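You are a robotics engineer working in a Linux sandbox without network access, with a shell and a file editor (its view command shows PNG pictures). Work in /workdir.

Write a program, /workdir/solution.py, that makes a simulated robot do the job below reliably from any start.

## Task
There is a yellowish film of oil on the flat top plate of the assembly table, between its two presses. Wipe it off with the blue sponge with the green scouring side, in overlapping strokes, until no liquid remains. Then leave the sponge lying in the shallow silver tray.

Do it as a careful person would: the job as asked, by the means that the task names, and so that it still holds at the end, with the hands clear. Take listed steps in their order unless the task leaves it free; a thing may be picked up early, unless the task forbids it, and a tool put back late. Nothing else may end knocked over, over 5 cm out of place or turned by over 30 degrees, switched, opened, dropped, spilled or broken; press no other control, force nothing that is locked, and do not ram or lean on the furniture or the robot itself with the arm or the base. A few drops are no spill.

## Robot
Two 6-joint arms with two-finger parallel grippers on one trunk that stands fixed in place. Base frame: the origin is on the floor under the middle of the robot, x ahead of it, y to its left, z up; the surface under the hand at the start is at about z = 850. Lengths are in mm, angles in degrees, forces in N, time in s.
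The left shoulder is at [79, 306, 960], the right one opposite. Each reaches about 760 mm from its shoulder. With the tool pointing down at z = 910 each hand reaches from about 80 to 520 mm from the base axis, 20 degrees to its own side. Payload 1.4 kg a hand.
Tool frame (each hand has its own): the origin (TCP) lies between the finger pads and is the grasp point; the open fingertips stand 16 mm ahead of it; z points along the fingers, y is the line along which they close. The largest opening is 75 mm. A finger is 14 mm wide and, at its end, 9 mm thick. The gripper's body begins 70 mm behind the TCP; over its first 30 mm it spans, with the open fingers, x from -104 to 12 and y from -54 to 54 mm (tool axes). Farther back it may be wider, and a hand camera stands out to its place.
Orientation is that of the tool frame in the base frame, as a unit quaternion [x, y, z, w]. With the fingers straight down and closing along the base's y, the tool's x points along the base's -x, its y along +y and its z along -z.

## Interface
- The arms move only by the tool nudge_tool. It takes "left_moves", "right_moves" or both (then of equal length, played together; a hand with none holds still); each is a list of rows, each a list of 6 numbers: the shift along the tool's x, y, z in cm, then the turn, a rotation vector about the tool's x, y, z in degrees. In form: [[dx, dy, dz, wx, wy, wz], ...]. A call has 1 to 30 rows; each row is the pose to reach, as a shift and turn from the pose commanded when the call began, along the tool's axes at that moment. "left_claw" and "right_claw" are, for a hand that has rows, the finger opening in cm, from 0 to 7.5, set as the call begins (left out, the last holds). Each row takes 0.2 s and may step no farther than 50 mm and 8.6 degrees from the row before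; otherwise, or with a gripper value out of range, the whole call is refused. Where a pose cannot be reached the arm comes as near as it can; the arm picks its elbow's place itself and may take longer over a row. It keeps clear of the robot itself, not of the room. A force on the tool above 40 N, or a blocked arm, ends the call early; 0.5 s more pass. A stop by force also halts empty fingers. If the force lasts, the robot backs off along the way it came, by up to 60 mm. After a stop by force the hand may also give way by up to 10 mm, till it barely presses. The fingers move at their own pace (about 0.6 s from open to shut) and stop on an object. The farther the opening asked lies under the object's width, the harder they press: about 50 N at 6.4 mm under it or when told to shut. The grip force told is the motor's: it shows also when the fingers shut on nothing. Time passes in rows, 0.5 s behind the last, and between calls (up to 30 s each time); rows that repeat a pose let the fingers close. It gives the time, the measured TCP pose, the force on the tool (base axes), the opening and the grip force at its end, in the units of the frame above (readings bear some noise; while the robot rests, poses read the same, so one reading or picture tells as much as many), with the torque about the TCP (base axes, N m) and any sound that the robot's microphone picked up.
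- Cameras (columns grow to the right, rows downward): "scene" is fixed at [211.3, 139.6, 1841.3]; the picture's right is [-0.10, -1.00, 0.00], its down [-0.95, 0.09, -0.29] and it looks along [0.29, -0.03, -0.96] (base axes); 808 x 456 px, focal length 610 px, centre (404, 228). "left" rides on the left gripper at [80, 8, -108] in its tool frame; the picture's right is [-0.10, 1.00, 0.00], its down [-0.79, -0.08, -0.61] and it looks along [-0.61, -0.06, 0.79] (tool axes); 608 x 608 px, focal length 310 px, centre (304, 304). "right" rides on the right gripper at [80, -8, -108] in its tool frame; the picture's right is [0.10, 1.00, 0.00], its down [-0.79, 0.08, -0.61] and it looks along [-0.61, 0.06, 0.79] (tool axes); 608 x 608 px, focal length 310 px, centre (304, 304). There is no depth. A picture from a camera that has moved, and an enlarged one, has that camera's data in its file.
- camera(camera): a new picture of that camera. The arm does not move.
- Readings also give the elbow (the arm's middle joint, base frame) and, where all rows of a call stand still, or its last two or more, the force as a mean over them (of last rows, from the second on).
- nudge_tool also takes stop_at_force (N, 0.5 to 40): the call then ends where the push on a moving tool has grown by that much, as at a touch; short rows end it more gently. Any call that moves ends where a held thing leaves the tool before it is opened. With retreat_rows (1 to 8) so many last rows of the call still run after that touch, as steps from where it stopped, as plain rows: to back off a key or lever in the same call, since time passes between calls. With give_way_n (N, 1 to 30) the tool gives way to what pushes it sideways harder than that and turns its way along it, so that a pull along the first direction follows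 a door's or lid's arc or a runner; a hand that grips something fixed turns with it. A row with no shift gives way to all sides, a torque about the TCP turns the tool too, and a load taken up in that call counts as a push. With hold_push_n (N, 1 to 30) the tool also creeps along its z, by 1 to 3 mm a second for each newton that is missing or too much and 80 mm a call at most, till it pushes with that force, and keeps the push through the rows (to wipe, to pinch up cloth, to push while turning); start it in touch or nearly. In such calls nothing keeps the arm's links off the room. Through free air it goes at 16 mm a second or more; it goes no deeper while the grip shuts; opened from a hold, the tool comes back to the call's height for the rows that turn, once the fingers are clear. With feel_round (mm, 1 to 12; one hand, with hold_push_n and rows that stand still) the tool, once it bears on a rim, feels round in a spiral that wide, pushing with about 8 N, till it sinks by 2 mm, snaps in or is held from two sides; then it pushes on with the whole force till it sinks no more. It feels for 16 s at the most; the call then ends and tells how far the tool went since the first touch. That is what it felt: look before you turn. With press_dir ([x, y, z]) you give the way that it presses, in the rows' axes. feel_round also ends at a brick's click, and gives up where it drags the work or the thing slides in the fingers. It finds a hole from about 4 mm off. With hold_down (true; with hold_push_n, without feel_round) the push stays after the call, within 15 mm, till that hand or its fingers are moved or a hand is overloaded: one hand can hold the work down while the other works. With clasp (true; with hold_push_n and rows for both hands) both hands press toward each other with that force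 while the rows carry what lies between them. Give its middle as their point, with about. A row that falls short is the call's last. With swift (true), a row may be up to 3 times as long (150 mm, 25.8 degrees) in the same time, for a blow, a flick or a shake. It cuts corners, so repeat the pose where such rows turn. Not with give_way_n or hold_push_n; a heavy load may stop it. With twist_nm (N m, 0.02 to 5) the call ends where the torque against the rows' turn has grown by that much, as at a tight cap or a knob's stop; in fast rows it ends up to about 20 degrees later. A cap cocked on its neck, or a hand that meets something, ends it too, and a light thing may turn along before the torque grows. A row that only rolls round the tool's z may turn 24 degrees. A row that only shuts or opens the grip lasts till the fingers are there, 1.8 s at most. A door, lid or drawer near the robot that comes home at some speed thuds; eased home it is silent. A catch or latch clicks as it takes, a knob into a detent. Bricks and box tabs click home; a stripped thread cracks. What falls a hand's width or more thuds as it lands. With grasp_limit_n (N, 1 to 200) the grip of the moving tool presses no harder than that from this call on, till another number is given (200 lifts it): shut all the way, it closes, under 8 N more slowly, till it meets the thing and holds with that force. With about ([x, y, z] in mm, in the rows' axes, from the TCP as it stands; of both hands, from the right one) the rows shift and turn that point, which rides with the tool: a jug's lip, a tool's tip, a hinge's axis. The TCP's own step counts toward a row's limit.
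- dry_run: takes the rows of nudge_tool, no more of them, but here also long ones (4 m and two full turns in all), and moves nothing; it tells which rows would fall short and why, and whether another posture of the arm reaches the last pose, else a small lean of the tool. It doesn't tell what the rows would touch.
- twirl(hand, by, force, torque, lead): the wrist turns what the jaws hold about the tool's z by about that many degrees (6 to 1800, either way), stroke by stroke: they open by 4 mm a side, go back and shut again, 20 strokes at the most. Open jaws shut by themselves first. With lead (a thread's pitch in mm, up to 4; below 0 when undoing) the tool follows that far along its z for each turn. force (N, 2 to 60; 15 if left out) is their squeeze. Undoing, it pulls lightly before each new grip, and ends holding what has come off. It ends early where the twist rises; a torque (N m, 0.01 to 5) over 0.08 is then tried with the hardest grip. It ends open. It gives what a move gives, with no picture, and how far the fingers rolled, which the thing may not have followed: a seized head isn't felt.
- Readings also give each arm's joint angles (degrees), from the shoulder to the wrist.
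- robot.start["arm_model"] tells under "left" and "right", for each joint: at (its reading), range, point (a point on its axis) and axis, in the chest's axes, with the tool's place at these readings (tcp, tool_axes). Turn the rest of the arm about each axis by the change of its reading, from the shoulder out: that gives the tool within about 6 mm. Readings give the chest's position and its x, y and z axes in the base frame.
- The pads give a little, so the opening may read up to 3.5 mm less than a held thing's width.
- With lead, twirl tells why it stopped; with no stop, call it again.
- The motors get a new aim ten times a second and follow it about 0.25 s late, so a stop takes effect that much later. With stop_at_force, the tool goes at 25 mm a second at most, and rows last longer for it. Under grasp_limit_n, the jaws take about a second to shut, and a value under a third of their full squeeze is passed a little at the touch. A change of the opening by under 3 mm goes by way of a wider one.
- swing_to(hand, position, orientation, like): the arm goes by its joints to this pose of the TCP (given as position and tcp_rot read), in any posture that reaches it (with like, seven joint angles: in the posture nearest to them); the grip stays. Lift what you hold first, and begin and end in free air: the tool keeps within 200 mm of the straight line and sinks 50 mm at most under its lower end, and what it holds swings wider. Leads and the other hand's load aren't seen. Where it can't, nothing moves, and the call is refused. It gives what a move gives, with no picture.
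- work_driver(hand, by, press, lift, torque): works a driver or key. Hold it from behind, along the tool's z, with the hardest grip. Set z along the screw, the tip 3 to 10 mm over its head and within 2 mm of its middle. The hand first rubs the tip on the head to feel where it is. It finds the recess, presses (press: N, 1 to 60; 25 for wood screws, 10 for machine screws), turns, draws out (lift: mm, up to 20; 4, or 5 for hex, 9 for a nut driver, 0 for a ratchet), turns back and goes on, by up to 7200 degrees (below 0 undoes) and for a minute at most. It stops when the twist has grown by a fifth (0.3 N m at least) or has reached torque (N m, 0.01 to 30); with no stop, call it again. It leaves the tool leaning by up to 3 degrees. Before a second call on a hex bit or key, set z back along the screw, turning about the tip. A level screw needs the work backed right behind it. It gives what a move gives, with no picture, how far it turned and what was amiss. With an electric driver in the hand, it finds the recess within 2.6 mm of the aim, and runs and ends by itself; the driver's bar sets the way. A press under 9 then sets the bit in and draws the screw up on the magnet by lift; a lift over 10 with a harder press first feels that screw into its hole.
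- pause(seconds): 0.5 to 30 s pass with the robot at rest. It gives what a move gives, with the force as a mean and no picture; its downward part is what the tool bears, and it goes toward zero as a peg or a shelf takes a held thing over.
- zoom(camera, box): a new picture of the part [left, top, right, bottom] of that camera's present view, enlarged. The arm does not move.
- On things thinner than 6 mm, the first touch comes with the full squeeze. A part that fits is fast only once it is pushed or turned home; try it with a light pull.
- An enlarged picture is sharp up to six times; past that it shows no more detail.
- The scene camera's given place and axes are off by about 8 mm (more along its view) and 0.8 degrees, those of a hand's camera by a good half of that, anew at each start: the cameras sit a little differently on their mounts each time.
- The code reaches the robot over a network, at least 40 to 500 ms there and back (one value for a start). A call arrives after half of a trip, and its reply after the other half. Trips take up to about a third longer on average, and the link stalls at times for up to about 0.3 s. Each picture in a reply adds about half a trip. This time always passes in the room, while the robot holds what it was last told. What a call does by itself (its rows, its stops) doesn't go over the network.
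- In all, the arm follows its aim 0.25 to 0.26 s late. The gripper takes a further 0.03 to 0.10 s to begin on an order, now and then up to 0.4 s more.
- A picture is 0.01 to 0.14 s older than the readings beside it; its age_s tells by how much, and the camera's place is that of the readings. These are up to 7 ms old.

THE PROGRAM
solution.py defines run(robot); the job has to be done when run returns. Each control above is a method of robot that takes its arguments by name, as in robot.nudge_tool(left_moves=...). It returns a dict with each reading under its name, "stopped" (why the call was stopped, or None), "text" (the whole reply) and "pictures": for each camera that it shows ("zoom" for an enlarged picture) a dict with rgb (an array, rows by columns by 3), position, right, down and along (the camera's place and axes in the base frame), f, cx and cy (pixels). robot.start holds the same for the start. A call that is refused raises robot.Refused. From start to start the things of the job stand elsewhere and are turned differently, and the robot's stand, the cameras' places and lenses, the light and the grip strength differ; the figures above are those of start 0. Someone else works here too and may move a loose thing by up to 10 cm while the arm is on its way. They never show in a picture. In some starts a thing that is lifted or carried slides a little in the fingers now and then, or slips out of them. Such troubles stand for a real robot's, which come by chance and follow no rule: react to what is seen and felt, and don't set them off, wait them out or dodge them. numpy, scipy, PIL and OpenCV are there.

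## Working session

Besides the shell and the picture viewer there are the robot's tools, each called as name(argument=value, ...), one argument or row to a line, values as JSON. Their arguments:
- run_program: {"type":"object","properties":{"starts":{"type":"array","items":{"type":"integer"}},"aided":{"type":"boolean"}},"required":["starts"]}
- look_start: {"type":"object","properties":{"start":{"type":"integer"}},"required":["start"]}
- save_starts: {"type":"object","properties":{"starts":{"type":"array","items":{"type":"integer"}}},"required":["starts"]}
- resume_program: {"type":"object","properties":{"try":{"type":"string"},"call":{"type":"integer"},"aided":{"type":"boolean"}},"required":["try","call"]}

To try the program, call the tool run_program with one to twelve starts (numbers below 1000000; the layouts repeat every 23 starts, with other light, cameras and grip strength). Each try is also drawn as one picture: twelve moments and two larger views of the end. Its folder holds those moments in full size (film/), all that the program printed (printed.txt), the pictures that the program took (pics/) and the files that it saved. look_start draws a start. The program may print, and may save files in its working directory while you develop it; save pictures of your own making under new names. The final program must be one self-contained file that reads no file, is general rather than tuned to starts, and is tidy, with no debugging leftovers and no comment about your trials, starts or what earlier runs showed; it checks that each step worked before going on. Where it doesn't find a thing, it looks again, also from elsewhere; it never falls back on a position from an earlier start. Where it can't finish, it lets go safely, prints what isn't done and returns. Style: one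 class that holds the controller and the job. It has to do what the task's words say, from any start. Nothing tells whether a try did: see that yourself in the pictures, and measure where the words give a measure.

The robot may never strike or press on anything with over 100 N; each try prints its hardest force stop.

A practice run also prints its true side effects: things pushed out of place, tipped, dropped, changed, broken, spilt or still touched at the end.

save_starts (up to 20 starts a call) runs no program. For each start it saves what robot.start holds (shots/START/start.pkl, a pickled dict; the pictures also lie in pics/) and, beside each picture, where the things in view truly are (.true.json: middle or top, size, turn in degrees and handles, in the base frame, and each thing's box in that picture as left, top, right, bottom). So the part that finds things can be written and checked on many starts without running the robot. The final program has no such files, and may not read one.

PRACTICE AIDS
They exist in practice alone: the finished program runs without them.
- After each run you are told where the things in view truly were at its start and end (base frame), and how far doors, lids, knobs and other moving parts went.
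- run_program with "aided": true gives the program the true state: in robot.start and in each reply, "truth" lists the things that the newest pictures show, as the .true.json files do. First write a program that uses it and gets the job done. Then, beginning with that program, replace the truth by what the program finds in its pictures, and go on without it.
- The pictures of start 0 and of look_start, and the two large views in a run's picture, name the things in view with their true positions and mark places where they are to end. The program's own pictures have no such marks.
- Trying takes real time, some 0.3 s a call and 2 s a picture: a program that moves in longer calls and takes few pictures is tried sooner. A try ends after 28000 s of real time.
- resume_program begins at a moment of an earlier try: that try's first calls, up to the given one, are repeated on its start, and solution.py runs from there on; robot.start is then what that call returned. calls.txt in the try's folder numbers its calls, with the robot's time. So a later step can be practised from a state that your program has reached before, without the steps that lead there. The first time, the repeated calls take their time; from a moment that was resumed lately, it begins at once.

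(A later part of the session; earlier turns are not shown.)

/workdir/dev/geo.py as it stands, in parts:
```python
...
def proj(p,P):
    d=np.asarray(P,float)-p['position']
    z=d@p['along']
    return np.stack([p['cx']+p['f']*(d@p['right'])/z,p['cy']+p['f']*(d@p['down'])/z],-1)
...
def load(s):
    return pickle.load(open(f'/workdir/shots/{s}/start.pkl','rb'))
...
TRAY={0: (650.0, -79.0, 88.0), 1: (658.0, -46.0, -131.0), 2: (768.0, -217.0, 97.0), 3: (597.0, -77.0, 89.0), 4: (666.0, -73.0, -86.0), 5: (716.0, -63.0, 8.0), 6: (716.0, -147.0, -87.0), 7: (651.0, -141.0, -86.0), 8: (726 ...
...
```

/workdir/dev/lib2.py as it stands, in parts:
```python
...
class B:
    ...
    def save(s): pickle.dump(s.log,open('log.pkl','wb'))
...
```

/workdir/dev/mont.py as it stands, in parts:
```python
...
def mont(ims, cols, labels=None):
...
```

```bash
cd /workdir; cat solution.py; cat dev/view.py dev/enh.py dev/mont.py dev/ovl.py
```

```text
import numpy as np, cv2, pickle
from scipy.spatial.transform import Rotation as Rot
from scipy.optimize import least_squares
np.set_printoptions(precision=1,suppress=True)
def ori(az,tilt,side=0.):
    return Rot.from_euler('ZXY',[az,side,180-tilt],degrees=True).as_matrix()
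def proj(p,P):
    d=np.asarray(P,float)-p['position']; z=d@p['along']
    return np.stack([p['cx']+p['f']*(d@p['right'])/z,p['cy']+p['f']*(d@p['down'])/z],-1)
def back(p,uv,z):
    uv=np.asarray(uv,float)
    r=p['along']+((uv[...,0:1]-p['cx'])*p['right']+(uv[...,1:2]-p['cy'])*p['down'])/p['f']
    return p['position']+r*((z-p['position'][2])/r[...,2:3])
def sponge_of(t):
    t=[x for x in t if x['name']=='sponge'][0]
    C=np.array(t['corners']); e=[C[(i+1)%4]-C[i] for i in range(4)]; L=[np.hypot(*v[:2]) for v in e]; v=e[int(np.argmax(L))]
    return np.array(t['centre']),np.degrees(np.arctan2(v[1],v[0]))%180
class B:
    def __init__(s,robot):
        s.r=robot; s.last=robot.start; s.cmd={h:s.pose(h) for h in('left','right')}; s.log=[]
    def pose(s,h): return np.array(s.last[h+'_position']),Rot.from_quat(s.last[h+'_tcp_rot']).as_matrix()
    def rep(s,h,tag=''):
        r=s.last; p,R=s.pose(h)
        t=[x for x in r.get('truth',[]) if x['name']=='sponge']
        print('%-8s t%.1f'%(tag,r['time_s']),p,'err',p-s.cmd[h][0],np.degrees(Rot.from_matrix(R@s.cmd[h][1].T).as_rotvec()),'F',r[h+'_force'],'open',r[h+'_opening'],r[h+'_grip_force'],r['stopped'] or '','lag',np.array2string(ik(h,*s.cmd[h])[0]-np.delete(r[h+'_joint angles'],2),precision=2),(t[0]['centre'],t[0]['top_z']) if t else '',[ (k,v) for k,v in r.items() if ' ' in k and not any(w in k for w in('joint','chest','mean'))])
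    def swing(s,h,p,R):
        s.last=s.r.swing_to(hand=h,position=[float(a) for a in p],orientation=list(Rot.from_matrix(R).as_quat())); s.cmd[h]=(np.array(p,float),R); s.rep(h,'swing')
    def path(s,h,pts,R=None,step=20,hold=1,claw=None,tag='move',**kw):
        p0,R0=s.cmd[h]; R=R0 if R is None else R
        P=[p0]+[np.array(p,float) for p in pts]; rows=[]
        w=Rot.from_matrix(R0.T@R).as_rotvec(degrees=True)
        for a,b in zip(P,P[1:]):
            n=max(1,int(np.ceil(np.linalg.norm(b-a)/step)),int(np.ceil(np.linalg.norm(w)/6/len(pts))))
            rows+=[a+(b-a)*(i+1)/n for i in range(n)]
        rows=[[*(R0.T@(p-p0)/10),*(w*(i+1)/len(rows))] for i,p in enumerate(rows)]
        rows+=[rows[-1]]*hold
        if claw is not None: kw[h+'_claw']=claw
        s.last=s.r.nudge_tool(**{h+'_moves':[[float(a) for a in r] for r in rows]},**kw); s.cmd[h]=(P[-1],R); s.rep(h,tag)
    def shift(s,h,d,**kw): s.path(h,[s.cmd[h][0]+d],**kw)
    def cam(s,c,tag=''):
        r=s.r.camera(camera=c); s.log.append((tag,c,{k:v for k,v in s.last.items()},r['pictures'][c],r.get('truth'))); return r['pictures'][c]
    def zoom(s,P,size=250,tag=''):
        p=s.r.start['pictures']['scene']; u,v=proj(p,P); k=size/2*p['f']/((P-p['position'])@p['along'])
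        r=s.r.zoom(camera='scene',box=[int(max(0,u-k*1.77)),int(max(0,v-k)),int(min(808,u+k*1.77)),int(min(456,v+k))]); s.log.append((tag,'zoom',dict(s.last),r['pictures']['zoom'],r.get('truth'))); return r['pictures']['zoom']
    def save(s): pickle.dump(s.log,open('log.pkl','wb'))
L1,L2,L3,WR=264.0,252.1,74.1,np.array([-44.,0,-166.3])
LO=np.array([-148,-88,16,-88,2,-118.]);HI=np.array([173,118,175,88,178,118.])
def ik(hand,p,R):
    sg=1 if hand=='left' else -1
    base=np.array([60,300*sg,960.])
    W=p+R@WR
    d=W-base; a=np.arctan2(d[...,1],d[...,0])
    e=np.stack([np.cos(a),np.sin(a),0*a],-1); n=np.stack([-np.sin(a),np.cos(a),0*a],-1); up=np.array([0,0,1.])
    z=R[...,2]
    pitch=np.arctan2((z*e).sum(-1),z[...,2])%(2*np.pi)
    q5=np.arcsin(np.clip((z*n).sum(-1),-1,1))
    dd=np.sin(pitch)[...,None]*e+np.cos(pitch)[...,None]*up
    m=np.cross(dd,n)   # J5 axis, outward for a hand that points down
    J4=W-L3*dd; S=base+20*e
    v=J4-S; r=(v*e).sum(-1); h=v[...,2]; D=np.hypot(r,h)
    c=(D*D-L1*L1-L2*L2)/(2*L1*L2)
    bend=np.arccos(np.clip(c,-1,1))
    q2=np.arctan2(r,h)-np.arctan2(L2*np.sin(bend),L1+L2*np.cos(bend))
    q3=bend+np.radians(13.77)
    q4=pitch-q2-q3
    x=R[...,0]
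    q6=np.arctan2((np.cross(-m,x)*z).sum(-1),-(m*x).sum(-1))
    q=np.degrees(np.stack([-sg*a,q2,q3,q4,np.pi/2+sg*q5,-sg*q6],-1))
    E=S+L1*(np.sin(q2)[...,None]*e+np.cos(q2)[...,None]*up)
    return q,D,dict(S=S,E=E,J4=J4,W=W,m=m,n=n)
def slab(L,W,r,e,z0,z1):
    a=np.radians(np.arange(0,91,22.5)); pts=[]
    for z,i in((z0,e),(z0+.3*e,.3*e),(z0+e,0),(z1-e,0),(z1-.3*e,.3*e),(z1,e)):
        for sx in(-1,1):
            for sy in(-1,1):
                pts.append(np.stack([sx*(L/2-r+(r-i)*np.cos(a)),sy*(W/2-r+(r-i)*np.sin(a)),z+0*a],-1))
    return np.concatenate(pts)
def outside(pts,uv):
    h=uv[cv2.convexHull(uv.astype(np.float32),returnPoints=False)[:,0]]
    e=np.roll(h,-1,0)-h; n=np.stack([e[:,1],-e[:,0]],-1); n/=np.linalg.norm(n,axis=1,keepdims=True)+1e-9
    return (pts@n.T-(h*n).sum(1)).max(1)
def masks(rgb):
    f=cv2.GaussianBlur(rgb.astype(np.float32),(0,0),.8)+4; r,g,b=f[...,0],f[...,1],f[...,2]
    gr=(g-np.maximum(r,b*.85))/g; bl=(b-r)/b
    green=(gr>.17)&(g>b)&(g>1.25*r); blue=(bl>.33)&(b>=g)
    return green,blue
def outlines(rgb):
    green,blue=masks(rgb)
    n,lab,st,_=cv2.connectedComponentsWithStats(green.astype(np.uint8)); k=1+np.argmax(st[1:,4]); G=lab==k
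    n,lab=cv2.connectedComponents(cv2.morphologyEx((G|blue).astype(np.uint8),cv2.MORPH_CLOSE,np.ones((3,3)))); A=lab==np.bincount(lab[G]).argmax()
    out=[]
    for m in(G,A):
        c=max(cv2.findContours(m.astype(np.uint8),cv2.RETR_EXTERNAL,cv2.CHAIN_APPROX_NONE)[0],key=len)[:,0]+.5
        out.append(c[::max(1,len(c)//150)])
    return out
# outline of the two fingertips in the right hand's picture: row under the apex, left and right edge (px)
TIPS=[((220.,262.),[(1,-2.1,2.1),(3,-4,4.5),(6,-6.4,4.7),(15,-14,5.5),(25,-22.3,5.5),(36,-32.2,4.1)]),
      ((391.,277.),[(1,-3,3),(3,-4,4.6),(6,-5,6.8),(15,-7.8,13.3),(25,-9.3,20.5),(36,-9.4,29)])]
def tips(p,hand):
    g=np.log(cv2.cvtColor(p['rgb'],cv2.COLOR_RGB2GRAY).astype(np.float32)+10)
    if hand=='left': g=g[:,::-1]
    g=cv2.resize(g,None,fx=2,fy=2); out=[]
    for (u,v),o in TIPS:
        o=np.array(o); rows=np.arange(2,37,2.)
        pts=[(0,0,0,-1)]*5+[(np.interp(r,o[:,0],o[:,k]),r,s,0) for r in rows for k,s in((1,-1),(2,1))]
        W=48
        def win(x,y):
            a,b=int(round(2*(u+x))),int(round(2*(v+y))); return g[b-W:b+W+1,a-W:a+W+1]
        sc=sum(np.tanh((win(x+1.5*nx,y+1.5*ny)-win(x-1.5*nx,y-1.5*ny))/.4) for x,y,nx,ny in pts)/len(pts)
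        sc=cv2.GaussianBlur(sc,(0,0),1.5)
        j,i=np.unravel_index(sc.argmax(),sc.shape)
        x=u+(i-W)/2+.25; out.append((x if hand=='right' else 608-x,v+(j-W)/2+.25,sc.max()))
    return np.array(out)

GS=slab(95,63.8,8,1,23.4,29.8)-[0,0,15]; AS=np.r_[GS,slab(95,63.8,8,1,0,23.4)-[0,0,15]]
def fitsp(p,c,R0):
    o=outlines(p['rgb'])
    def res(q):
        R=Rot.from_rotvec(q[3:],degrees=True).as_matrix()@R0
        return np.concatenate([outside(pts,proj(p,m@R.T+c+q[:3]))+.5 for m,pts in zip((GS,AS),o)])
    r=least_squares(res,np.zeros(6),loss='soft_l1',f_scale=.5)
    r=least_squares(res,r.x,loss='cauchy',f_scale=.7)
    print('   fit',r.x,'rms',np.median(abs(r.fun)).round(2))
    return c+r.x[:3],Rot.from_rotvec(r.x[3:],degrees=True).as_matrix()@R0
def camfix(b,h,p):
    T,R=b.pose(h); t=tips(p,h); A=np.zeros((3,3)); v=np.zeros(3)
    for (uu,vv,_),y in zip(t,(-38.9,38.9) if h=='right' else(38.9,-38.9)):
        r=R.T@(p['along']+((uu-p['cx'])*p['right']+(vv-p['cy'])*p['down'])/p['f']); r/=np.linalg.norm(r)
        M=np.eye(3)-np.outer(r,r); A+=M; v+=M@[6,y,14]
    C=np.linalg.solve(A,v); print('   cam',C,R.T@(p['position']-T),t[:,2]); return C
def settle(b,h,p,R,tol=1.5,n=5):
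    for i in range(n):
        q,Q=b.pose(h)
        if np.linalg.norm(p-q)<tol: break
        b.path(h,[b.cmd[h][0]+p-q],R@Q.T@b.cmd[h][1],tag='settle')
def run(robot):
    b=B(robot); h='right'
    c,yaw=sponge_of(robot.start['truth']); oil=np.array([465,-35,850.])
    def sp(): print('     ',sponge_of(b.last['truth']))
    p,_=b.pose(h)
    b.path(h,[[370,-130,930]],step=30)
    az=20; A=lambda a: Rot.from_euler('z',a,degrees=True).as_matrix()
    S=A(yaw); G=ori(az,44)
    b.swing(h,c+A(az)@[-40,0,65],G); p=b.cam(h); C=camfix(b,h,p)
    def look(c,S):
        p=dict(b.cam(h)); T,R=b.pose(h); p['position']=T+R@C
        return fitsp(p,c,S)
    c1,S1=look(c,S); E=S1@S.T
    t=c1+A(az)@[-6,0,42]
    b.path(h,[t],E@G,claw=3.6); settle(b,h,t,E@G,2,3)
    b.shift(h,np.array([0,0,-15.]),step=8); b.cam(h,'down'); sp()
    b.shift(h,np.array([0,0,-12.]),step=8); b.cam(h,'down'); sp()
    b.shift(h,np.array([0,0,-8.]),step=8); b.cam(h,'down'); sp()
    b.shift(h,np.array([-50,-20,0.]),step=8); b.cam(h,'drag'); sp()
    b.path(h,[b.cmd[h][0]],A(-35)@b.cmd[h][1]); b.cam(h,'turn'); sp()
    b.path(h,[b.cmd[h][0]],A(50)@b.cmd[h][1]); b.cam(h,'turn'); sp()
    b.shift(h,np.array([0,0,50.]),step=10); b.cam(h,'up'); sp()
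    b.save()
from geo import *; from mont import mont
import sys,glob
def view(run,sel=None,cols=3,out='a.png',scale=1):
    log=pickle.load(open(glob.glob(f'/workdir/runs/{run}*/log.pkl')[0],'rb'))
    ims=[];lab=[]
    for i,(tag,c,r,p,t) in enumerate(log):
        if sel and i not in sel: continue
        im=p['rgb'].copy()
        if c!='zoom' and c!='scene': im=im[::-1,::-1].copy()
        if im.shape[1]>608: im=cv2.resize(im,(608,343),interpolation=cv2.INTER_AREA) if scale else im
        ims.append(im); lab.append(f'{i} {tag} {c}')
    mont(ims,cols,lab).save(out)
if __name__=='__main__': view(sys.argv[1],[int(a) for a in sys.argv[2:]])
from geo import *; from mont import mont
import sys,glob
def enh(rgb):
    f=cv2.GaussianBlur(rgb.astype(np.float32),(0,0),1.5)
    y=(f[...,0]+f[...,1])/2-f[...,2]; g=f.mean(2)
    a=np.clip(128+(y-cv2.GaussianBlur(y,(0,0),50))*12,0,255); b=np.clip(128+(g-cv2.GaussianBlur(g,(0,0),25))*14,0,255)
    return [np.dstack([x]*3).astype(np.uint8) for x in(a,b)]
if __name__=='__main__':
    log=pickle.load(open(glob.glob(f'/workdir/runs/{sys.argv[1]}*/log.pkl')[0],'rb'))
    ims=[]
    for i,(tag,c,r,p,t) in enumerate(log):
        if c=='zoom' and tag=='after': ims+=[cv2.resize(x,(606,342),interpolation=cv2.INTER_AREA) for x in [p['rgb']]+enh(p['rgb'])]
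    mont(ims,3).save('a.png')
import sys, pickle, numpy as np
from PIL import Image, ImageDraw
def mont(ims, cols, labels=None):
    h=max(i.shape[0] for i in ims); w=max(i.shape[1] for i in ims)
    rows=(len(ims)+cols-1)//cols
    M=Image.new('RGB',(w*cols,h*rows))
    d=ImageDraw.Draw(M)
    for k,i in enumerate(ims):
        M.paste(Image.fromarray(i),((k%cols)*w,(k//cols)*h))
        if labels: d.text(((k%cols)*w+4,(k//cols)*h+4),str(labels[k]),fill=(255,0,0))
    return M
if __name__=='__main__':
    cam=sys.argv[1]; out=sys.argv[2]; ss=[int(a) for a in sys.argv[3:]]
    ims=[pickle.load(open(f'shots/{s}/start.pkl','rb'))['pictures'][cam]['rgb'] for s in ss]
    mont(ims,2 if cam=='scene' else 3,ss).save(out)
from lib2 import *
from mont import mont
BOX=np.array([[443,547,153,321,1012,1040],[455,535,230,312,860,1012],[455,495,170,230,950,1012],[433,548,201,358,850,862],[547,921,183,321,1012,1040],[660,905,114,183,1012,1040],[660,905,114,240,925,950],
 [449,556,-404,-234,1012,1040],[460,540,-400,-320,860,1012],[408,523,-423,-256,850,862],[556,931,-365,-275,1012,1040],[660,885,-275,-218,1012,1040],[660,885,-350,-218,925,950]],float)
def draw(im,p,k):
    for b in BOX:
        V=np.array([[x,y,z] for x in b[:2] for y in b[2:4] for z in b[4:]])
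        for i in range(8):
            for j in range(i):
                if bin(i^j).count('1')==1:
                    P=V[i]+np.linspace(0,1,20)[:,None]*(V[j]-V[i]); P=P[(P-p['position'])@p['along']>30]
                    if len(P)>1: cv2.polylines(im,[(proj(p,P)*k).astype(np.int32)],False,(255,0,0),1)
ims=[]
for run,idx in(('006_start0',[1,4]),('009_start12',[0,6])):
    log=pickle.load(open(f'../runs/{run}/log.pkl','rb'))
    for i in idx:
        l=log[i]; p=dict(l[3]); c,yaw=sponge_of(l[4]); S=Rot.from_euler('z',yaw,degrees=True).as_matrix()
        c1,S1=fitsp(p,c,S); E=S@S1.T
        p['position']=c+E@(p['position']-c1)
        for k in('right','down','along'): p[k]=E@p[k]
        im=cv2.resize(p['rgb'],None,fx=1.7,fy=1.7,interpolation=cv2.INTER_CUBIC); draw(im,p,1.7); ims.append(im[::-1,::-1][120:720].copy())
mont(ims,2).save('a.png')
```

```bash
cd /workdir; python dev/mont.py scene dev/a.png 0 1 2 3 4 5 6 7; cat shots/0/pics/000_scene.true.json | head -80
```

```text
{"time_s": 0.0, "things": [{"name": "sponge", "centre": [459.0, 102.0, 866.0], "corners": [[505.0, 130.0, 879.0], [450.0, 155.0, 853.0], [413.0, 74.0, 853.0], [468.0, 49.0, 867.0]], "top_z": 882.0, "box": [387, 233, 451, 287]}, {"name": "weighing tray", "top": [650.0, -79.0, 854.0], "size": [224.0, 114.0], "yaw": 88.0}, {"name": "weighing tray", "centre": [650.0, -79.0, 858.0], "size": [230.0, 120.0, 16.0], "yaw": 88.0, "tilt": 0, "foot_top_z": [850.0, 866.0], "box": [439, 109, 575, 184]}, {"name": "right press ram", "centre": [778.0, -286.0, 948.0], "moves": "slides", "axis": [0.0, 0.0, -1.0], "now": 0.0, "shut_open": [0.0, 50.0], "box": [580, 0, 679, 116]}]}
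```

View /workdir/dev/a.png

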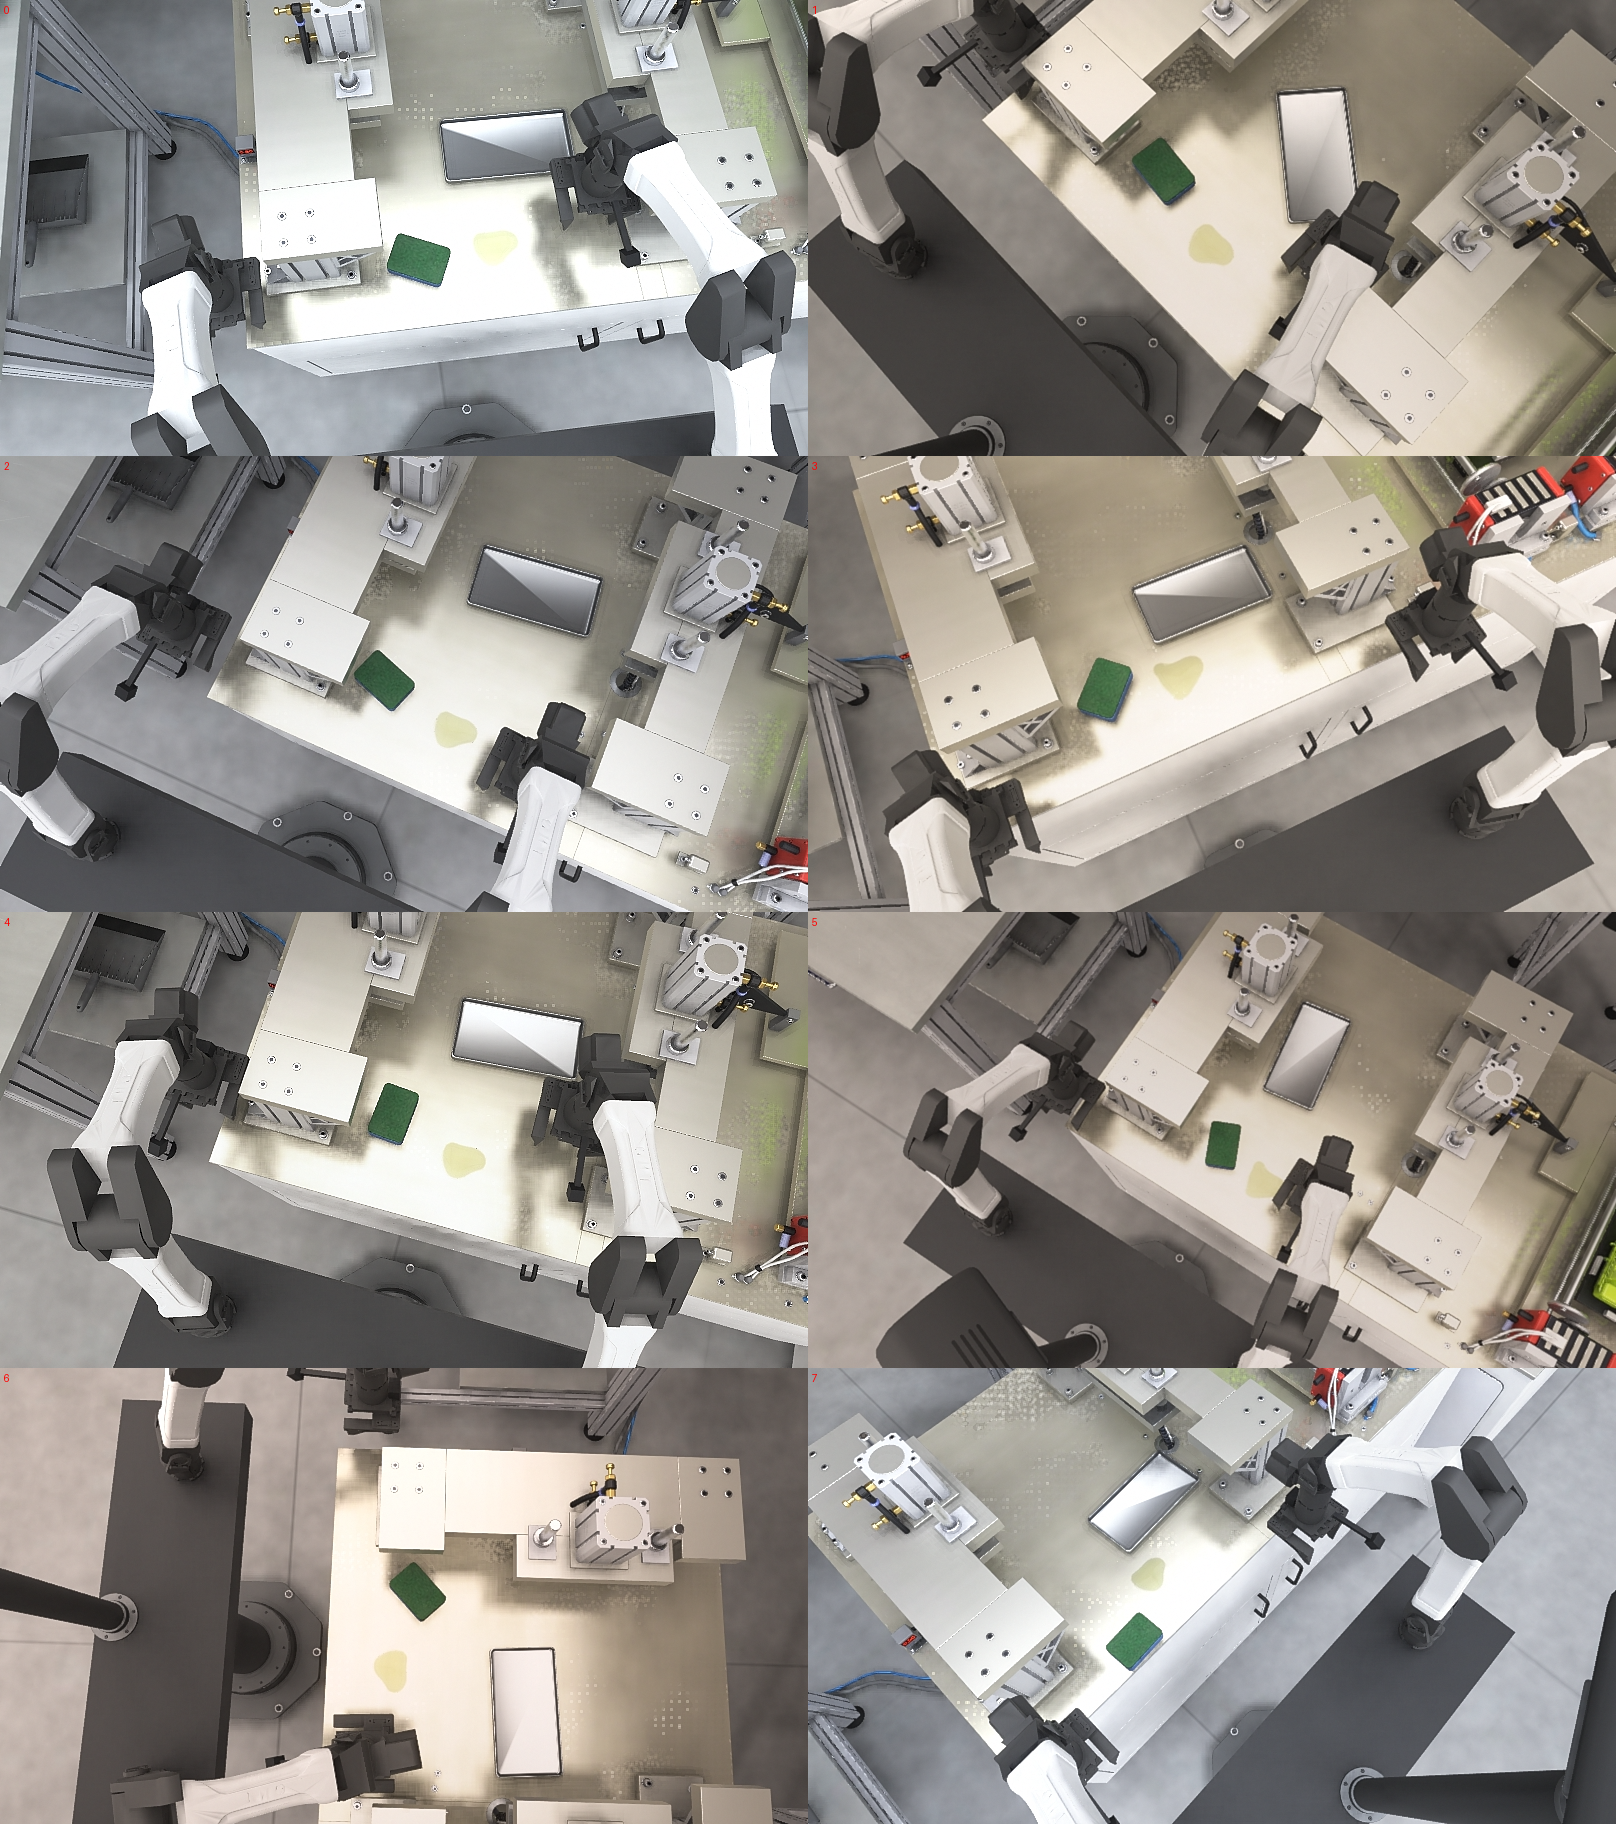

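```bash
cd /workdir/dev; cat > t1.py <<'E'
from geo import *; from mont import mont
ims=[];lab=[]
for s in range(0,24):
    p=load(s)['pictures']['scene']; x,y,w=TRAY[s%23]; w=np.radians(w)
    u,v=np.meshgrid(np.arange(-160,160,.8),np.arange(-100,100,.8))
    P=np.stack([x+u*np.cos(w)-v*np.sin(w),y+u*np.sin(w)+v*np.cos(w),866+0*u],-1)
    uv=proj(p,P).astype(np.float32)
    ims.append(cv2.remap(p['rgb'],uv[...,0]-.5,uv[...,1]-.5,cv2.INTER_CUBIC)); lab.append(s)
mont(ims,4,lab).save('a.png')
E
python t1.py; python - <<'E'
import pickle,glob
for f in sorted(glob.glob('/workdir/runs/*/log.pkl')):
    print(f,[(i,l[0],l[1]) for i,l in enumerate(pickle.load(open(f,'rb')))])
E
```

```text
/workdir/runs/005_start4/log.pkl [(0, {'stopped': None, 'text': 'time_s: 3.2\nleft_position: [382.6, 411.6, 889.1]\nleft_tcp_rot: [0.001, 1.0, 0.004, 0.011]\nleft_force: [0.6, 0.2, -0.3]\nleft_moment: [-0.03, 0.0, 0.06]\nleft_opening: 75.1\nleft_grip_force: 0.1\nleft_joint angles: [-16.9, 25.8, 0.0, 93.4, 59.5, 90.1, -17.0]\nleft_elbow: [188.2, 339.8, 1196.2]\nright_position: [452.5, 1.1, 1045.6]\nright_tcp_rot: [0.131, 0.727, 0.663, 0.116]\nright_force: [4.5, 2.1, -0.7]\nright_moment: [-0.08, 0.01, -0.06]\nright_opening: 75.2\nright_grip_force: 0.1\nright_joint angles: [19.1, 20.5, 0.0, 115.7, -37.8, 39.6, 83.8]\nright_elbow: [163.7, -266.0, 1207.1]\nchest position: [0.1, 0.1, 959.9]\nchest axes: [[1.0, 0.0, 0.0], [0.0, 1.0, 0.0], [0.0, 0.0, 1.0]]', 'time_s': 3.2, 'left_position': [382.6, 411.6, 889.1], 'left_tcp_rot': [0.001, 1.0, 0.004, 0.011], 'left_force': [0.6, 0.2, -0.3], 'left_moment': [-0.03, 0.0, 0.06], 'left_opening': 75.1, 'left_grip_force': 0.1, 'left_joint angles': [-16.9, 25.8, 0.0, 93.4, 59.5, 90.1, -17.0], 'left_elbow': [188.2, 339.8, 1196.2], 'right_position': [452.5, 1.1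, 1045.6], 'right_tcp_rot': [0.131, 0.727, 0.663, 0.116], 'right_force': [4.5, 2.1, -0.7], 'right_moment': [-0.08, 0.01, -0.06], 'right_opening': 75.2, 'right_grip_force': 0.1, 'right_joint angles': [19.1, 20.5, 0.0, 115.7, -37.8, 39.6, 83.8], 'right_elbow': [163.7, -266.0, 1207.1], 'chest position': [0.1, 0.1, 959.9], 'chest axes': [[1.0, 0.0, 0.0], [0.0, 1.0, 0.0], [0.0, 0.0, 1.0]], 'truth': [{'name': 'sponge', 'centre': [466.0, 108.0, 866.0], 'corners': [[513.0, 134.0, 853.0], [424.0, 142.0, 853.0], [419.0, 82.0, 853.0], [508.0, 74.0, 867.0]], 'top_z': 882.0}, {'name': 'weighing tray', 'top': [666.0, -73.0, 854.0], 'size': [224.0, 114.0], 'yaw': -86.0}, {'name': 'weighing tray', 'centre': [666.0, -73.0, 858.0], 'size': [230.0, 120.0, 16.0], 'yaw': -86.0, 'tilt': 0, 'foot_top_z': [850.0, 866.0]}, {'name': 'left press ram', 'centre': [745.0, 180.0, 950.0], 'moves': 'slides', 'axis': [0.0, 0.0, -1.0], 'now': 0.0, 'shut_open': [0.0, 50.0]}, {'name': 'right press ram', 'centre': [728.0, -286.0, 948.0], 'moves': 'slides', 'axis': [0.0, 0.0, -1.0], 'now': 0.0, 'shut_open': [0.0, 50.0]}], 'pictures': {}}, {'position': array([ 211.1,   24. , 1860.4]), 'right': array([ 0.2675, -0.9636,  0.    ]), 'down': array([-0.9386, -0.2605, -0.2263]), 'along': array([ 0.2181,  0.0605, -0.9741]), 'f': 1006.3, 'cx': 162.0, 'cy': 219.2, 'age_s': 0.058, 'rgb': array([[[207, 200, 188],
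        [204, 198, 187],
        [204, 198, 188],
        ...,
        [109, 105,  93],
        [110, 105,  93],
        [110, 105,  92]],

       [[205, 199, 187],
        [205, 199, 188],
        [205, 199, 188],
        ...,
        [110, 105,  93],
        [110, 105,  94],
        [112, 107,  94]],

       [[206, 201, 188],
        [205, 200, 188],
        [205, 200, 189],
        ...,
        [110, 105,  93],
        [109, 105,  93],
        [105, 102,  89]],

       ...,

       [[ 71,  68,  67],
        [ 71,  68,  67],
        [ 65,  62,  60],
        ...,
        [156, 150, 135],
        [155, 149, 134],
        [156, 149, 133]],

       [[ 73,  71,  70],
        [ 75,  73,  72],
        [ 73,  71,  69],
        ...,
        [155, 149, 134],
        [155, 148, 132],
        [156, 148, 131]],

       [[ 72,  70,  69],
        [ 72,  71,  69],
        [ 72,  71,  69],
        ...,
        [158, 152, 136],
        [158, 149, 133],
        [155, 146, 128]]], shape=(456, 808, 3), dtype=uint8)}), (1, {'stopped': None, 'text': 'time_s: 4.7\nleft_position: [382.6, 411.7, 889.1]\nleft_tcp_rot: [0.001, 1.0, 0.004, 0.011]\nleft_force: [-0.4, 0.3, 0.5]\nleft_moment: [0.04, 0.02, -0.01]\nleft_opening: 75.1\nleft_grip_force: 0.0\nleft_joint angles: [-16.9, 25.8, 0.0, 93.4, 59.5, 90.1, -17.0]\nleft_elbow: [188.2, 339.8, 1196.2]\nright_position: [452.0, 0.8, 1048.5]\nright_tcp_rot: [-0.422, 0.604, 0.39, 0.552]\nright_force: [1.9, 0.5, -0.5]\nright_moment: [0.07, -0.01, 0.06]\nright_opening: 75.2\nright_grip_force: 0.1\nright_joint angles: [23.7, 9.9, 0.0, 118.2, -30.8, 43.8, -5.0]\nright_elbow: [121.8, -275.1, 1222.4]\nchest position: [0.1, 0.1, 959.9]\nchest axes: [[1.0, 0.0, 0.0], [0.0, 1.0, 0.0], [0.0, 0.0, 1.0]]', 'time_s': 4.7, 'left_position': [382.6, 411.7, 889.1], 'left_tcp_rot':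 [0.001, 1.0, 0.004, 0.011], 'left_force': [-0.4, 0.3, 0.5], 'left_moment': [0.04, 0.02, -0.01], 'left_opening': 75.1, 'left_grip_force': 0.0, 'left_joint angles': [-16.9, 25.8, 0.0, 93.4, 59.5, 90.1, -17.0], 'left_elbow': [188.2, 339.8, 1196.2], 'right_position': [452.0, 0.8, 1048.5], 'right_tcp_rot': [-0.422, 0.604, 0.39, 0.552], 'right_force': [1.9, 0.5, -0.5], 'right_moment': [0.07, -0.01, 0.06], 'right_opening': 75.2, 'right_grip_force': 0.1, 'right_joint angles': [23.7, 9.9, 0.0, 118.2, -30.8, 43.8, -5.0], 'right_elbow': [121.8, -275.1, 1222.4], 'chest position': [0.1, 0.1, 959.9], 'chest axes': [[1.0, 0.0, 0.0], [0.0, 1.0, 0.0], [0.0, 0.0, 1.0]], 'truth': [{'name': 'sponge', 'centre': [466.0, 108.0, 866.0], 'corners': [[513.0, 134.0, 853.0], [424.0, 142.0, 853.0], [419.0, 82.0, 853.0], [508.0, 74.0, 867.0]], 'top_z': 882.0}, {'name': 'weighing tray', 'top': [666.0, -73.0, 854.0], 'size': [224.0, 114.0], 'yaw': -86.0}, {'name': 'weighing tray', 'centre': [666.0, -73.0, 858.0], 'size': [230.0, 120.0, 16.0], 'yaw': -86.0, 'tilt': 0, 'foot_top_z': [850.0, 866.0]}, {'name': 'left press ram', 'centre': [745.0, 180.0, 950.0], 'moves': 'slides', 'axis': [0.0, 0.0, -1.0], 'now': 0.0, 'shut_open': [0.0, 50.0]}, {'name': 'right press ram', 'centre': [728.0, -286.0, 948.0], 'moves': 'slides', 'axis': [0.0, 0.0, -1.0], 'now': 0.0, 'shut_open': [0.0, 50.0]}], 'pictures': {}}, {'position': array([ 211.1,   24. , 1860.4]), 'right': array([ 0.2675, -0.9636,  0.    ]), 'down': array([-0.9386, -0.2605, -0.2263]), 'along': array([ 0.2181,  0.0605, -0.9741]), 'f': 1006.3, 'cx': 170.7, 'cy': 205.2, 'age_s': 0.065, 'rgb': array([[[206, 202, 190],
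        [206, 202, 191],
        [203, 199, 188],
        ...,
        [118, 111,  93],
        [118, 112,  94],
        [117, 111,  92]],

       [[205, 200, 189],
        [206, 202, 190],
        [204, 200, 189],
        ...,
        [116, 110,  91],
        [116, 110,  92],
        [119, 113,  94]],

       [[205, 201, 189],
        [206, 202, 190],
        [207, 202, 191],
        ...,
        [116, 109,  91],
        [115, 109,  91],
        [117, 111,  92]],

       ...,

       [[ 66,  65,  65],
        [ 64,  64,  64],
        [ 63,  62,  62],
        ...,
        [172, 163, 142],
        [172, 163, 142],
        [174, 165, 145]],

       [[ 66,  65,  65],
        [ 65,  65,  64],
        [ 64,  64,  64],
        ...,
        [175, 166, 145],
        [175, 166, 145],
        [175, 167, 146]],

       [[ 68,  67,  67],
        [ 65,  65,  64],
        [ 64,  63,  63],
        ...,
        [176, 167, 146],
        [175, 167, 145],
        [174, 167, 145]]], shape=(456, 808, 3), dtype=uint8)}), (2, {'stopped': None, 'text': "time_s: 7.5\nleft_position: [382.6, 411.7, 889.1]\nleft_tcp_rot: [0.001, 1.0, 0.004, 0.011]\nleft_force: [0.7, 0.1, 0.5]\nleft_mean force: [0.08, -0.14, -0.06]\nleft_moment: [-0.02, 0.0, -0.05]\nleft_opening: 75.1\nleft_grip_force: 0.1\nleft_joint angles: [-16.9, 25.8, 0.0, 93.4, 59.5, 90.1, -17.0]\nleft_elbow: [188.2, 339.8, 1196.2]\nright_position: [452.0, 0.1, 1048.0]\nright_tcp_rot: [-0.422, 0.605, 0.39, 0.551]\nright_force: [1.9, 0.9, -0.1]\nright_mean force: [2.36, 0.94, -0.4]\nright_moment: [0.02, -0.03, 0.03]\nright_opening: 0.0\nright_grip_force: 37.0\nright_joint angles: [23.7, 9.9, 0.0, 118.3, -30.8, 43.7, -4.9]\nright_elbow: [121.8, -275.1, 1222.4]\nright joints allow a turn about the tool's z of: [120.0, -110.0]\nchest position: [0.1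, 0.1, 959.9]\nchest axes: [[1.0, 0.0, 0.0], [0.0, 1.0, 0.0], [0.0, 0.0, 1.0]]", 'time_s': 7.5, 'left_position': [382.6, 411.7, 889.1], 'left_tcp_rot': [0.001, 1.0, 0.004, 0.011], 'left_force': [0.7, 0.1, 0.5], 'left_mean force': [0.08, -0.14, -0.06], 'left_moment': [-0.02, 0.0, -0.05], 'left_opening': 75.1, 'left_grip_force': 0.1, 'left_joint angles': [-16.9, 25.8, 0.0, 93.4, 59.5, 90.1, -17.0], 'left_elbow': [188.2, 339.8, 1196.2], 'right_position': [452.0, 0.1, 1048.0], 'right_tcp_rot': [-0.422, 0.605, 0.39, 0.551], 'right_force': [1.9, 0.9, -0.1], 'right_mean force': [2.36, 0.94, -0.4], 'right_moment': [0.02, -0.03, 0.03], 'right_opening': 0.0, 'right_grip_force': 37.0, 'right_joint angles': [23.7, 9.9, 0.0, 118.3, -30.8, 43.7, -4.9], 'right_elbow': [121.8, -275.1, 1222.4], "right joints allow a turn about the tool's z of": [120.0, -110.0], 'chest position': [0.1, 0.1, 959.9], 'chest axes': [[1.0, 0.0, 0.0], [0.0, 1.0, 0.0], [0.0, 0.0, 1.0]], 'truth': [{'name': 'sponge', 'centre': [466.0, 108.0, 866.0], 'corners': [[513.0, 134.0, 853.0], [424.0, 142.0, 853.0], [419.0, 82.0, 853.0], [508.0, 74.0, 867.0]], 'top_z': 882.0}, {'name': 'weighing tray', 'top': [666.0, -73.0, 854.0], 'size': [224.0, 114.0], 'yaw': -86.0}, {'name': 'weighing tray', 'centre': [666.0, -73.0, 858.0], 'size': [230.0, 120.0, 16.0], 'yaw': -86.0, 'tilt': 0, 'foot_top_z': [850.0, 866.0]}, {'name': 'left press ram', 'centre': [745.0, 180.0, 950.0], 'moves': 'slides', 'axis': [0.0, 0.0, -1.0], 'now': 0.0, 'shut_open': [0.0, 50.0]}, {'name': 'right press ram', 'centre': [728.0, -286.0, 948.0], 'moves': 'slides', 'axis': [0.0, 0.0, -1.0], 'now': 0.0, 'shut_open': [0.0, 50.0]}], 'pictures': {}}, {'position': array([ 211.1,   24. , 1860.4]), 'right': array([ 0.2675, -0.9636,  0.    ]), 'down': array([-0.9386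, -0.2605, -0.2263]), 'along': array([ 0.2181,  0.0605, -0.9741]), 'f': 1006.3, 'cx': 170.7, 'cy': 205.2, 'age_s': 0.106, 'rgb': array([[[205, 202, 188],
        [204, 201, 187],
        [203, 200, 187],
        ...,
        [118, 112,  92],
        [118, 111,  92],
        [119, 111,  93]],

       [[206, 202, 190],
        [204, 201, 188],
        [203, 199, 187],
        ...,
        [117, 110,  90],
        [118, 111,  92],
        [120, 113,  94]],

       [[204, 200, 189],
        [205, 201, 190],
        [205, 201, 189],
        ...,
        [118, 111,  92],
        [117, 110,  91],
        [119, 112,  93]],

       ...,

       [[ 65,  65,  64],
        [ 64,  63,  63],
        [ 62,  61,  62],
        ...,
        [171, 163, 142],
        [174, 166, 144],
        [175, 168, 146]],

       [[ 65,  64,  63],
        [ 65,  65,  64],
        [ 65,  64,  64],
        ...,
        [176, 167, 146],
        [176, 168, 146],
        [176, 169, 147]],

       [[ 67,  68,  65],
        [ 65,  66,  64],
        [ 65,  64,  64],
        ...,
        [176, 168, 147],
        [177, 169, 148],
        [177, 170, 148]]], shape=(456, 808, 3), dtype=uint8)}), (3, {'stopped': None, 'text': "time_s: 10.9\nleft_position: [382.6, 411.7, 889.1]\nleft_tcp_rot: [0.001, 1.0, 0.004, 0.011]\nleft_force: [0.2, 0.4, -0.3]\nleft_mean force: [0.09, 0.05, 0.04]\nleft_moment: [0.02, -0.02, -0.02]\nleft_opening: 75.1\nleft_grip_force: 0.1\nleft_joint angles: [-16.9, 25.8, 0.0, 93.4, 59.5, 90.1, -17.0]\nleft_elbow: [188.2, 339.8, 1196.2]\nright_position: [451.6, -0.1, 1046.9]\nright_tcp_rot: [0.728, -0.132, 0.113, -0.663]\nright_force: [1.9, 1.3, 0.1]\nright_mean force: [2.69, 1.39, -0.59]\nright_moment: [-0.02, 0.06, 0.01]\nright_opening: 59.9\nright_grip_force: 0.1\nright_joint angles: [28.5, 8.2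, 0.0, 131.9, -42.9, 48.7, -94.2]\nright_elbow: [107.8, -272.1, 1221.0]\nright joints allow a turn about the tool's z of: [210.0, -20.0]\nchest position: [0.1, 0.1, 959.9]\nchest axes: [[1.0, 0.0, 0.0], [0.0, 1.0, 0.0], [0.0, 0.0, 1.0]]", 'time_s': 10.9, 'left_position': [382.6, 411.7, 889.1], 'left_tcp_rot': [0.001, 1.0, 0.004, 0.011], 'left_force': [0.2, 0.4, -0.3], 'left_mean force': [0.09, 0.05, 0.04], 'left_moment': [0.02, -0.02, -0.02], 'left_opening': 75.1, 'left_grip_force': 0.1, 'left_joint angles': [-16.9, 25.8, 0.0, 93.4, 59.5, 90.1, -17.0], 'left_elbow': [188.2, 339.8, 1196.2], 'right_position': [451.6, -0.1, 1046.9], 'right_tcp_rot': [0.728, -0.132, 0.113, -0.663], 'right_force': [1.9, 1.3, 0.1], 'right_mean force': [2.69, 1.39, -0.59], 'right_moment': [-0.02, 0.06, 0.01], 'right_opening': 59.9, 'right_grip_force': 0.1, 'right_joint angles': [28.5, 8.2, 0.0, 131.9, -42.9, 48.7, -94.2], 'right_elbow': [107.8, -272.1, 1221.0], "right joints allow a turn about the tool's z of": [210.0, -20.0], 'chest position': [0.1, 0.1, 959.9], 'chest axes': [[1.0, 0.0, 0.0], [0.0, 1.0, 0.0], [0.0, 0.0, 1.0]], 'truth': [{'name': 'sponge', 'centre': [466.0, 108.0, 866.0], 'corners': [[513.0, 134.0, 853.0], [424.0, 142.0, 853.0], [419.0, 82.0, 853.0], [508.0, 74.0, 867.0]], 'top_z': 882.0}, {'name': 'weighing tray', 'top': [666.0, -73.0, 854.0], 'size': [224.0, 114.0], 'yaw': -86.0}, {'name': 'weighing tray', 'centre': [666.0, -73.0, 858.0], 'size': [230.0, 120.0, 16.0], 'yaw': -86.0, 'tilt': 0, 'foot_top_z': [850.0, 866.0]}, {'name': 'left press ram', 'centre': [745.0, 180.0, 950.0], 'moves': 'slides', 'axis': [0.0, 0.0, -1.0], 'now': 0.0, 'shut_open': [0.0, 50.0]}, {'name': 'right press ram', 'centre': [728.0, -286.0, 948.0], 'moves': 'slides', 'axis': [0.0, 0.0, -1.0], 'now':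 0.0, 'shut_open': [0.0, 50.0]}], 'pictures': {}}, {'position': array([ 211.1,   24. , 1860.4]), 'right': array([ 0.2675, -0.9636,  0.    ]), 'down': array([-0.9386, -0.2605, -0.2263]), 'along': array([ 0.2181,  0.0605, -0.9741]), 'f': 1006.3, 'cx': 188.3, 'cy': 177.1, 'age_s': 0.057, 'rgb': array([[[223, 217, 208],
        [205, 200, 191],
        [105, 101,  92],
        ...,
        [ 94,  90,  78],
        [ 92,  88,  77],
        [ 91,  87,  75]],

       [[221, 216, 206],
        [227, 222, 213],
        [239, 235, 226],
        ...,
        [ 91,  87,  75],
        [ 93,  89,  77],
        [ 90,  86,  74]],

       [[221, 217, 207],
        [219, 214, 205],
        [222, 217, 208],
        ...,
        [ 92,  88,  76],
        [ 92,  89,  77],
        [ 91,  88,  76]],

       ...,

       [[ 63,  63,  62],
        [ 64,  62,  63],
        [ 65,  64,  63],
        ...,
        [160, 152, 137],
        [159, 151, 136],
        [160, 152, 137]],

       [[ 64,  63,  63],
        [ 63,  62,  62],
        [ 65,  64,  63],
        ...,
        [160, 153, 137],
        [162, 154, 139],
        [160, 152, 137]],

       [[ 64,  64,  64],
        [ 65,  65,  64],
        [ 64,  64,  63],
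        ...,
        [165, 158, 142],
        [164, 157, 142],
        [161, 153, 138]]], shape=(456, 808, 3), dtype=uint8)})]
/workdir/runs/006_start0/log.pkl [(0, '', 'right'), (1, '', 'right'), (2, '', 'right'), (3, '', 'right'), (4, '', 'right'), (5, '', 'zoom')]
/workdir/runs/007_start0/log.pkl [(0, 'before', 'zoom'), (1, '', 'right'), (2, '', 'right'), (3, '', 'right'), (4, 'straddle', 'right'), (5, 'grip6.2', 'right'), (6, 'grip5.8', 'right'), (7, 'grip5.2', 'right'), (8, 'grip4.6', 'right'), (9, 'lifted', 'right'), (10, '', 'zoom')]
/workdir/runs/008_start0/log.pkl [(0, 'press', 'right'), (1, 'mid', 'right'), (2, 'after', 'zoom'), (3, 'press', 'right'), (4, 'mid', 'right'), (5, 'after', 'zoom'), (6, 'press', 'right'), (7, 'mid', 'right'), (8, 'after', 'zoom')]
/workdir/runs/009_start12/log.pkl [(0, '', 'right'), (1, '', 'right'), (2, 'down', 'right'), (3, 'down', 'right'), (4, 'down', 'right'), (5, 'drag', 'right'), (6, 'turn', 'right'), (7, 'turn', 'right'), (8, 'up', 'right')]
```

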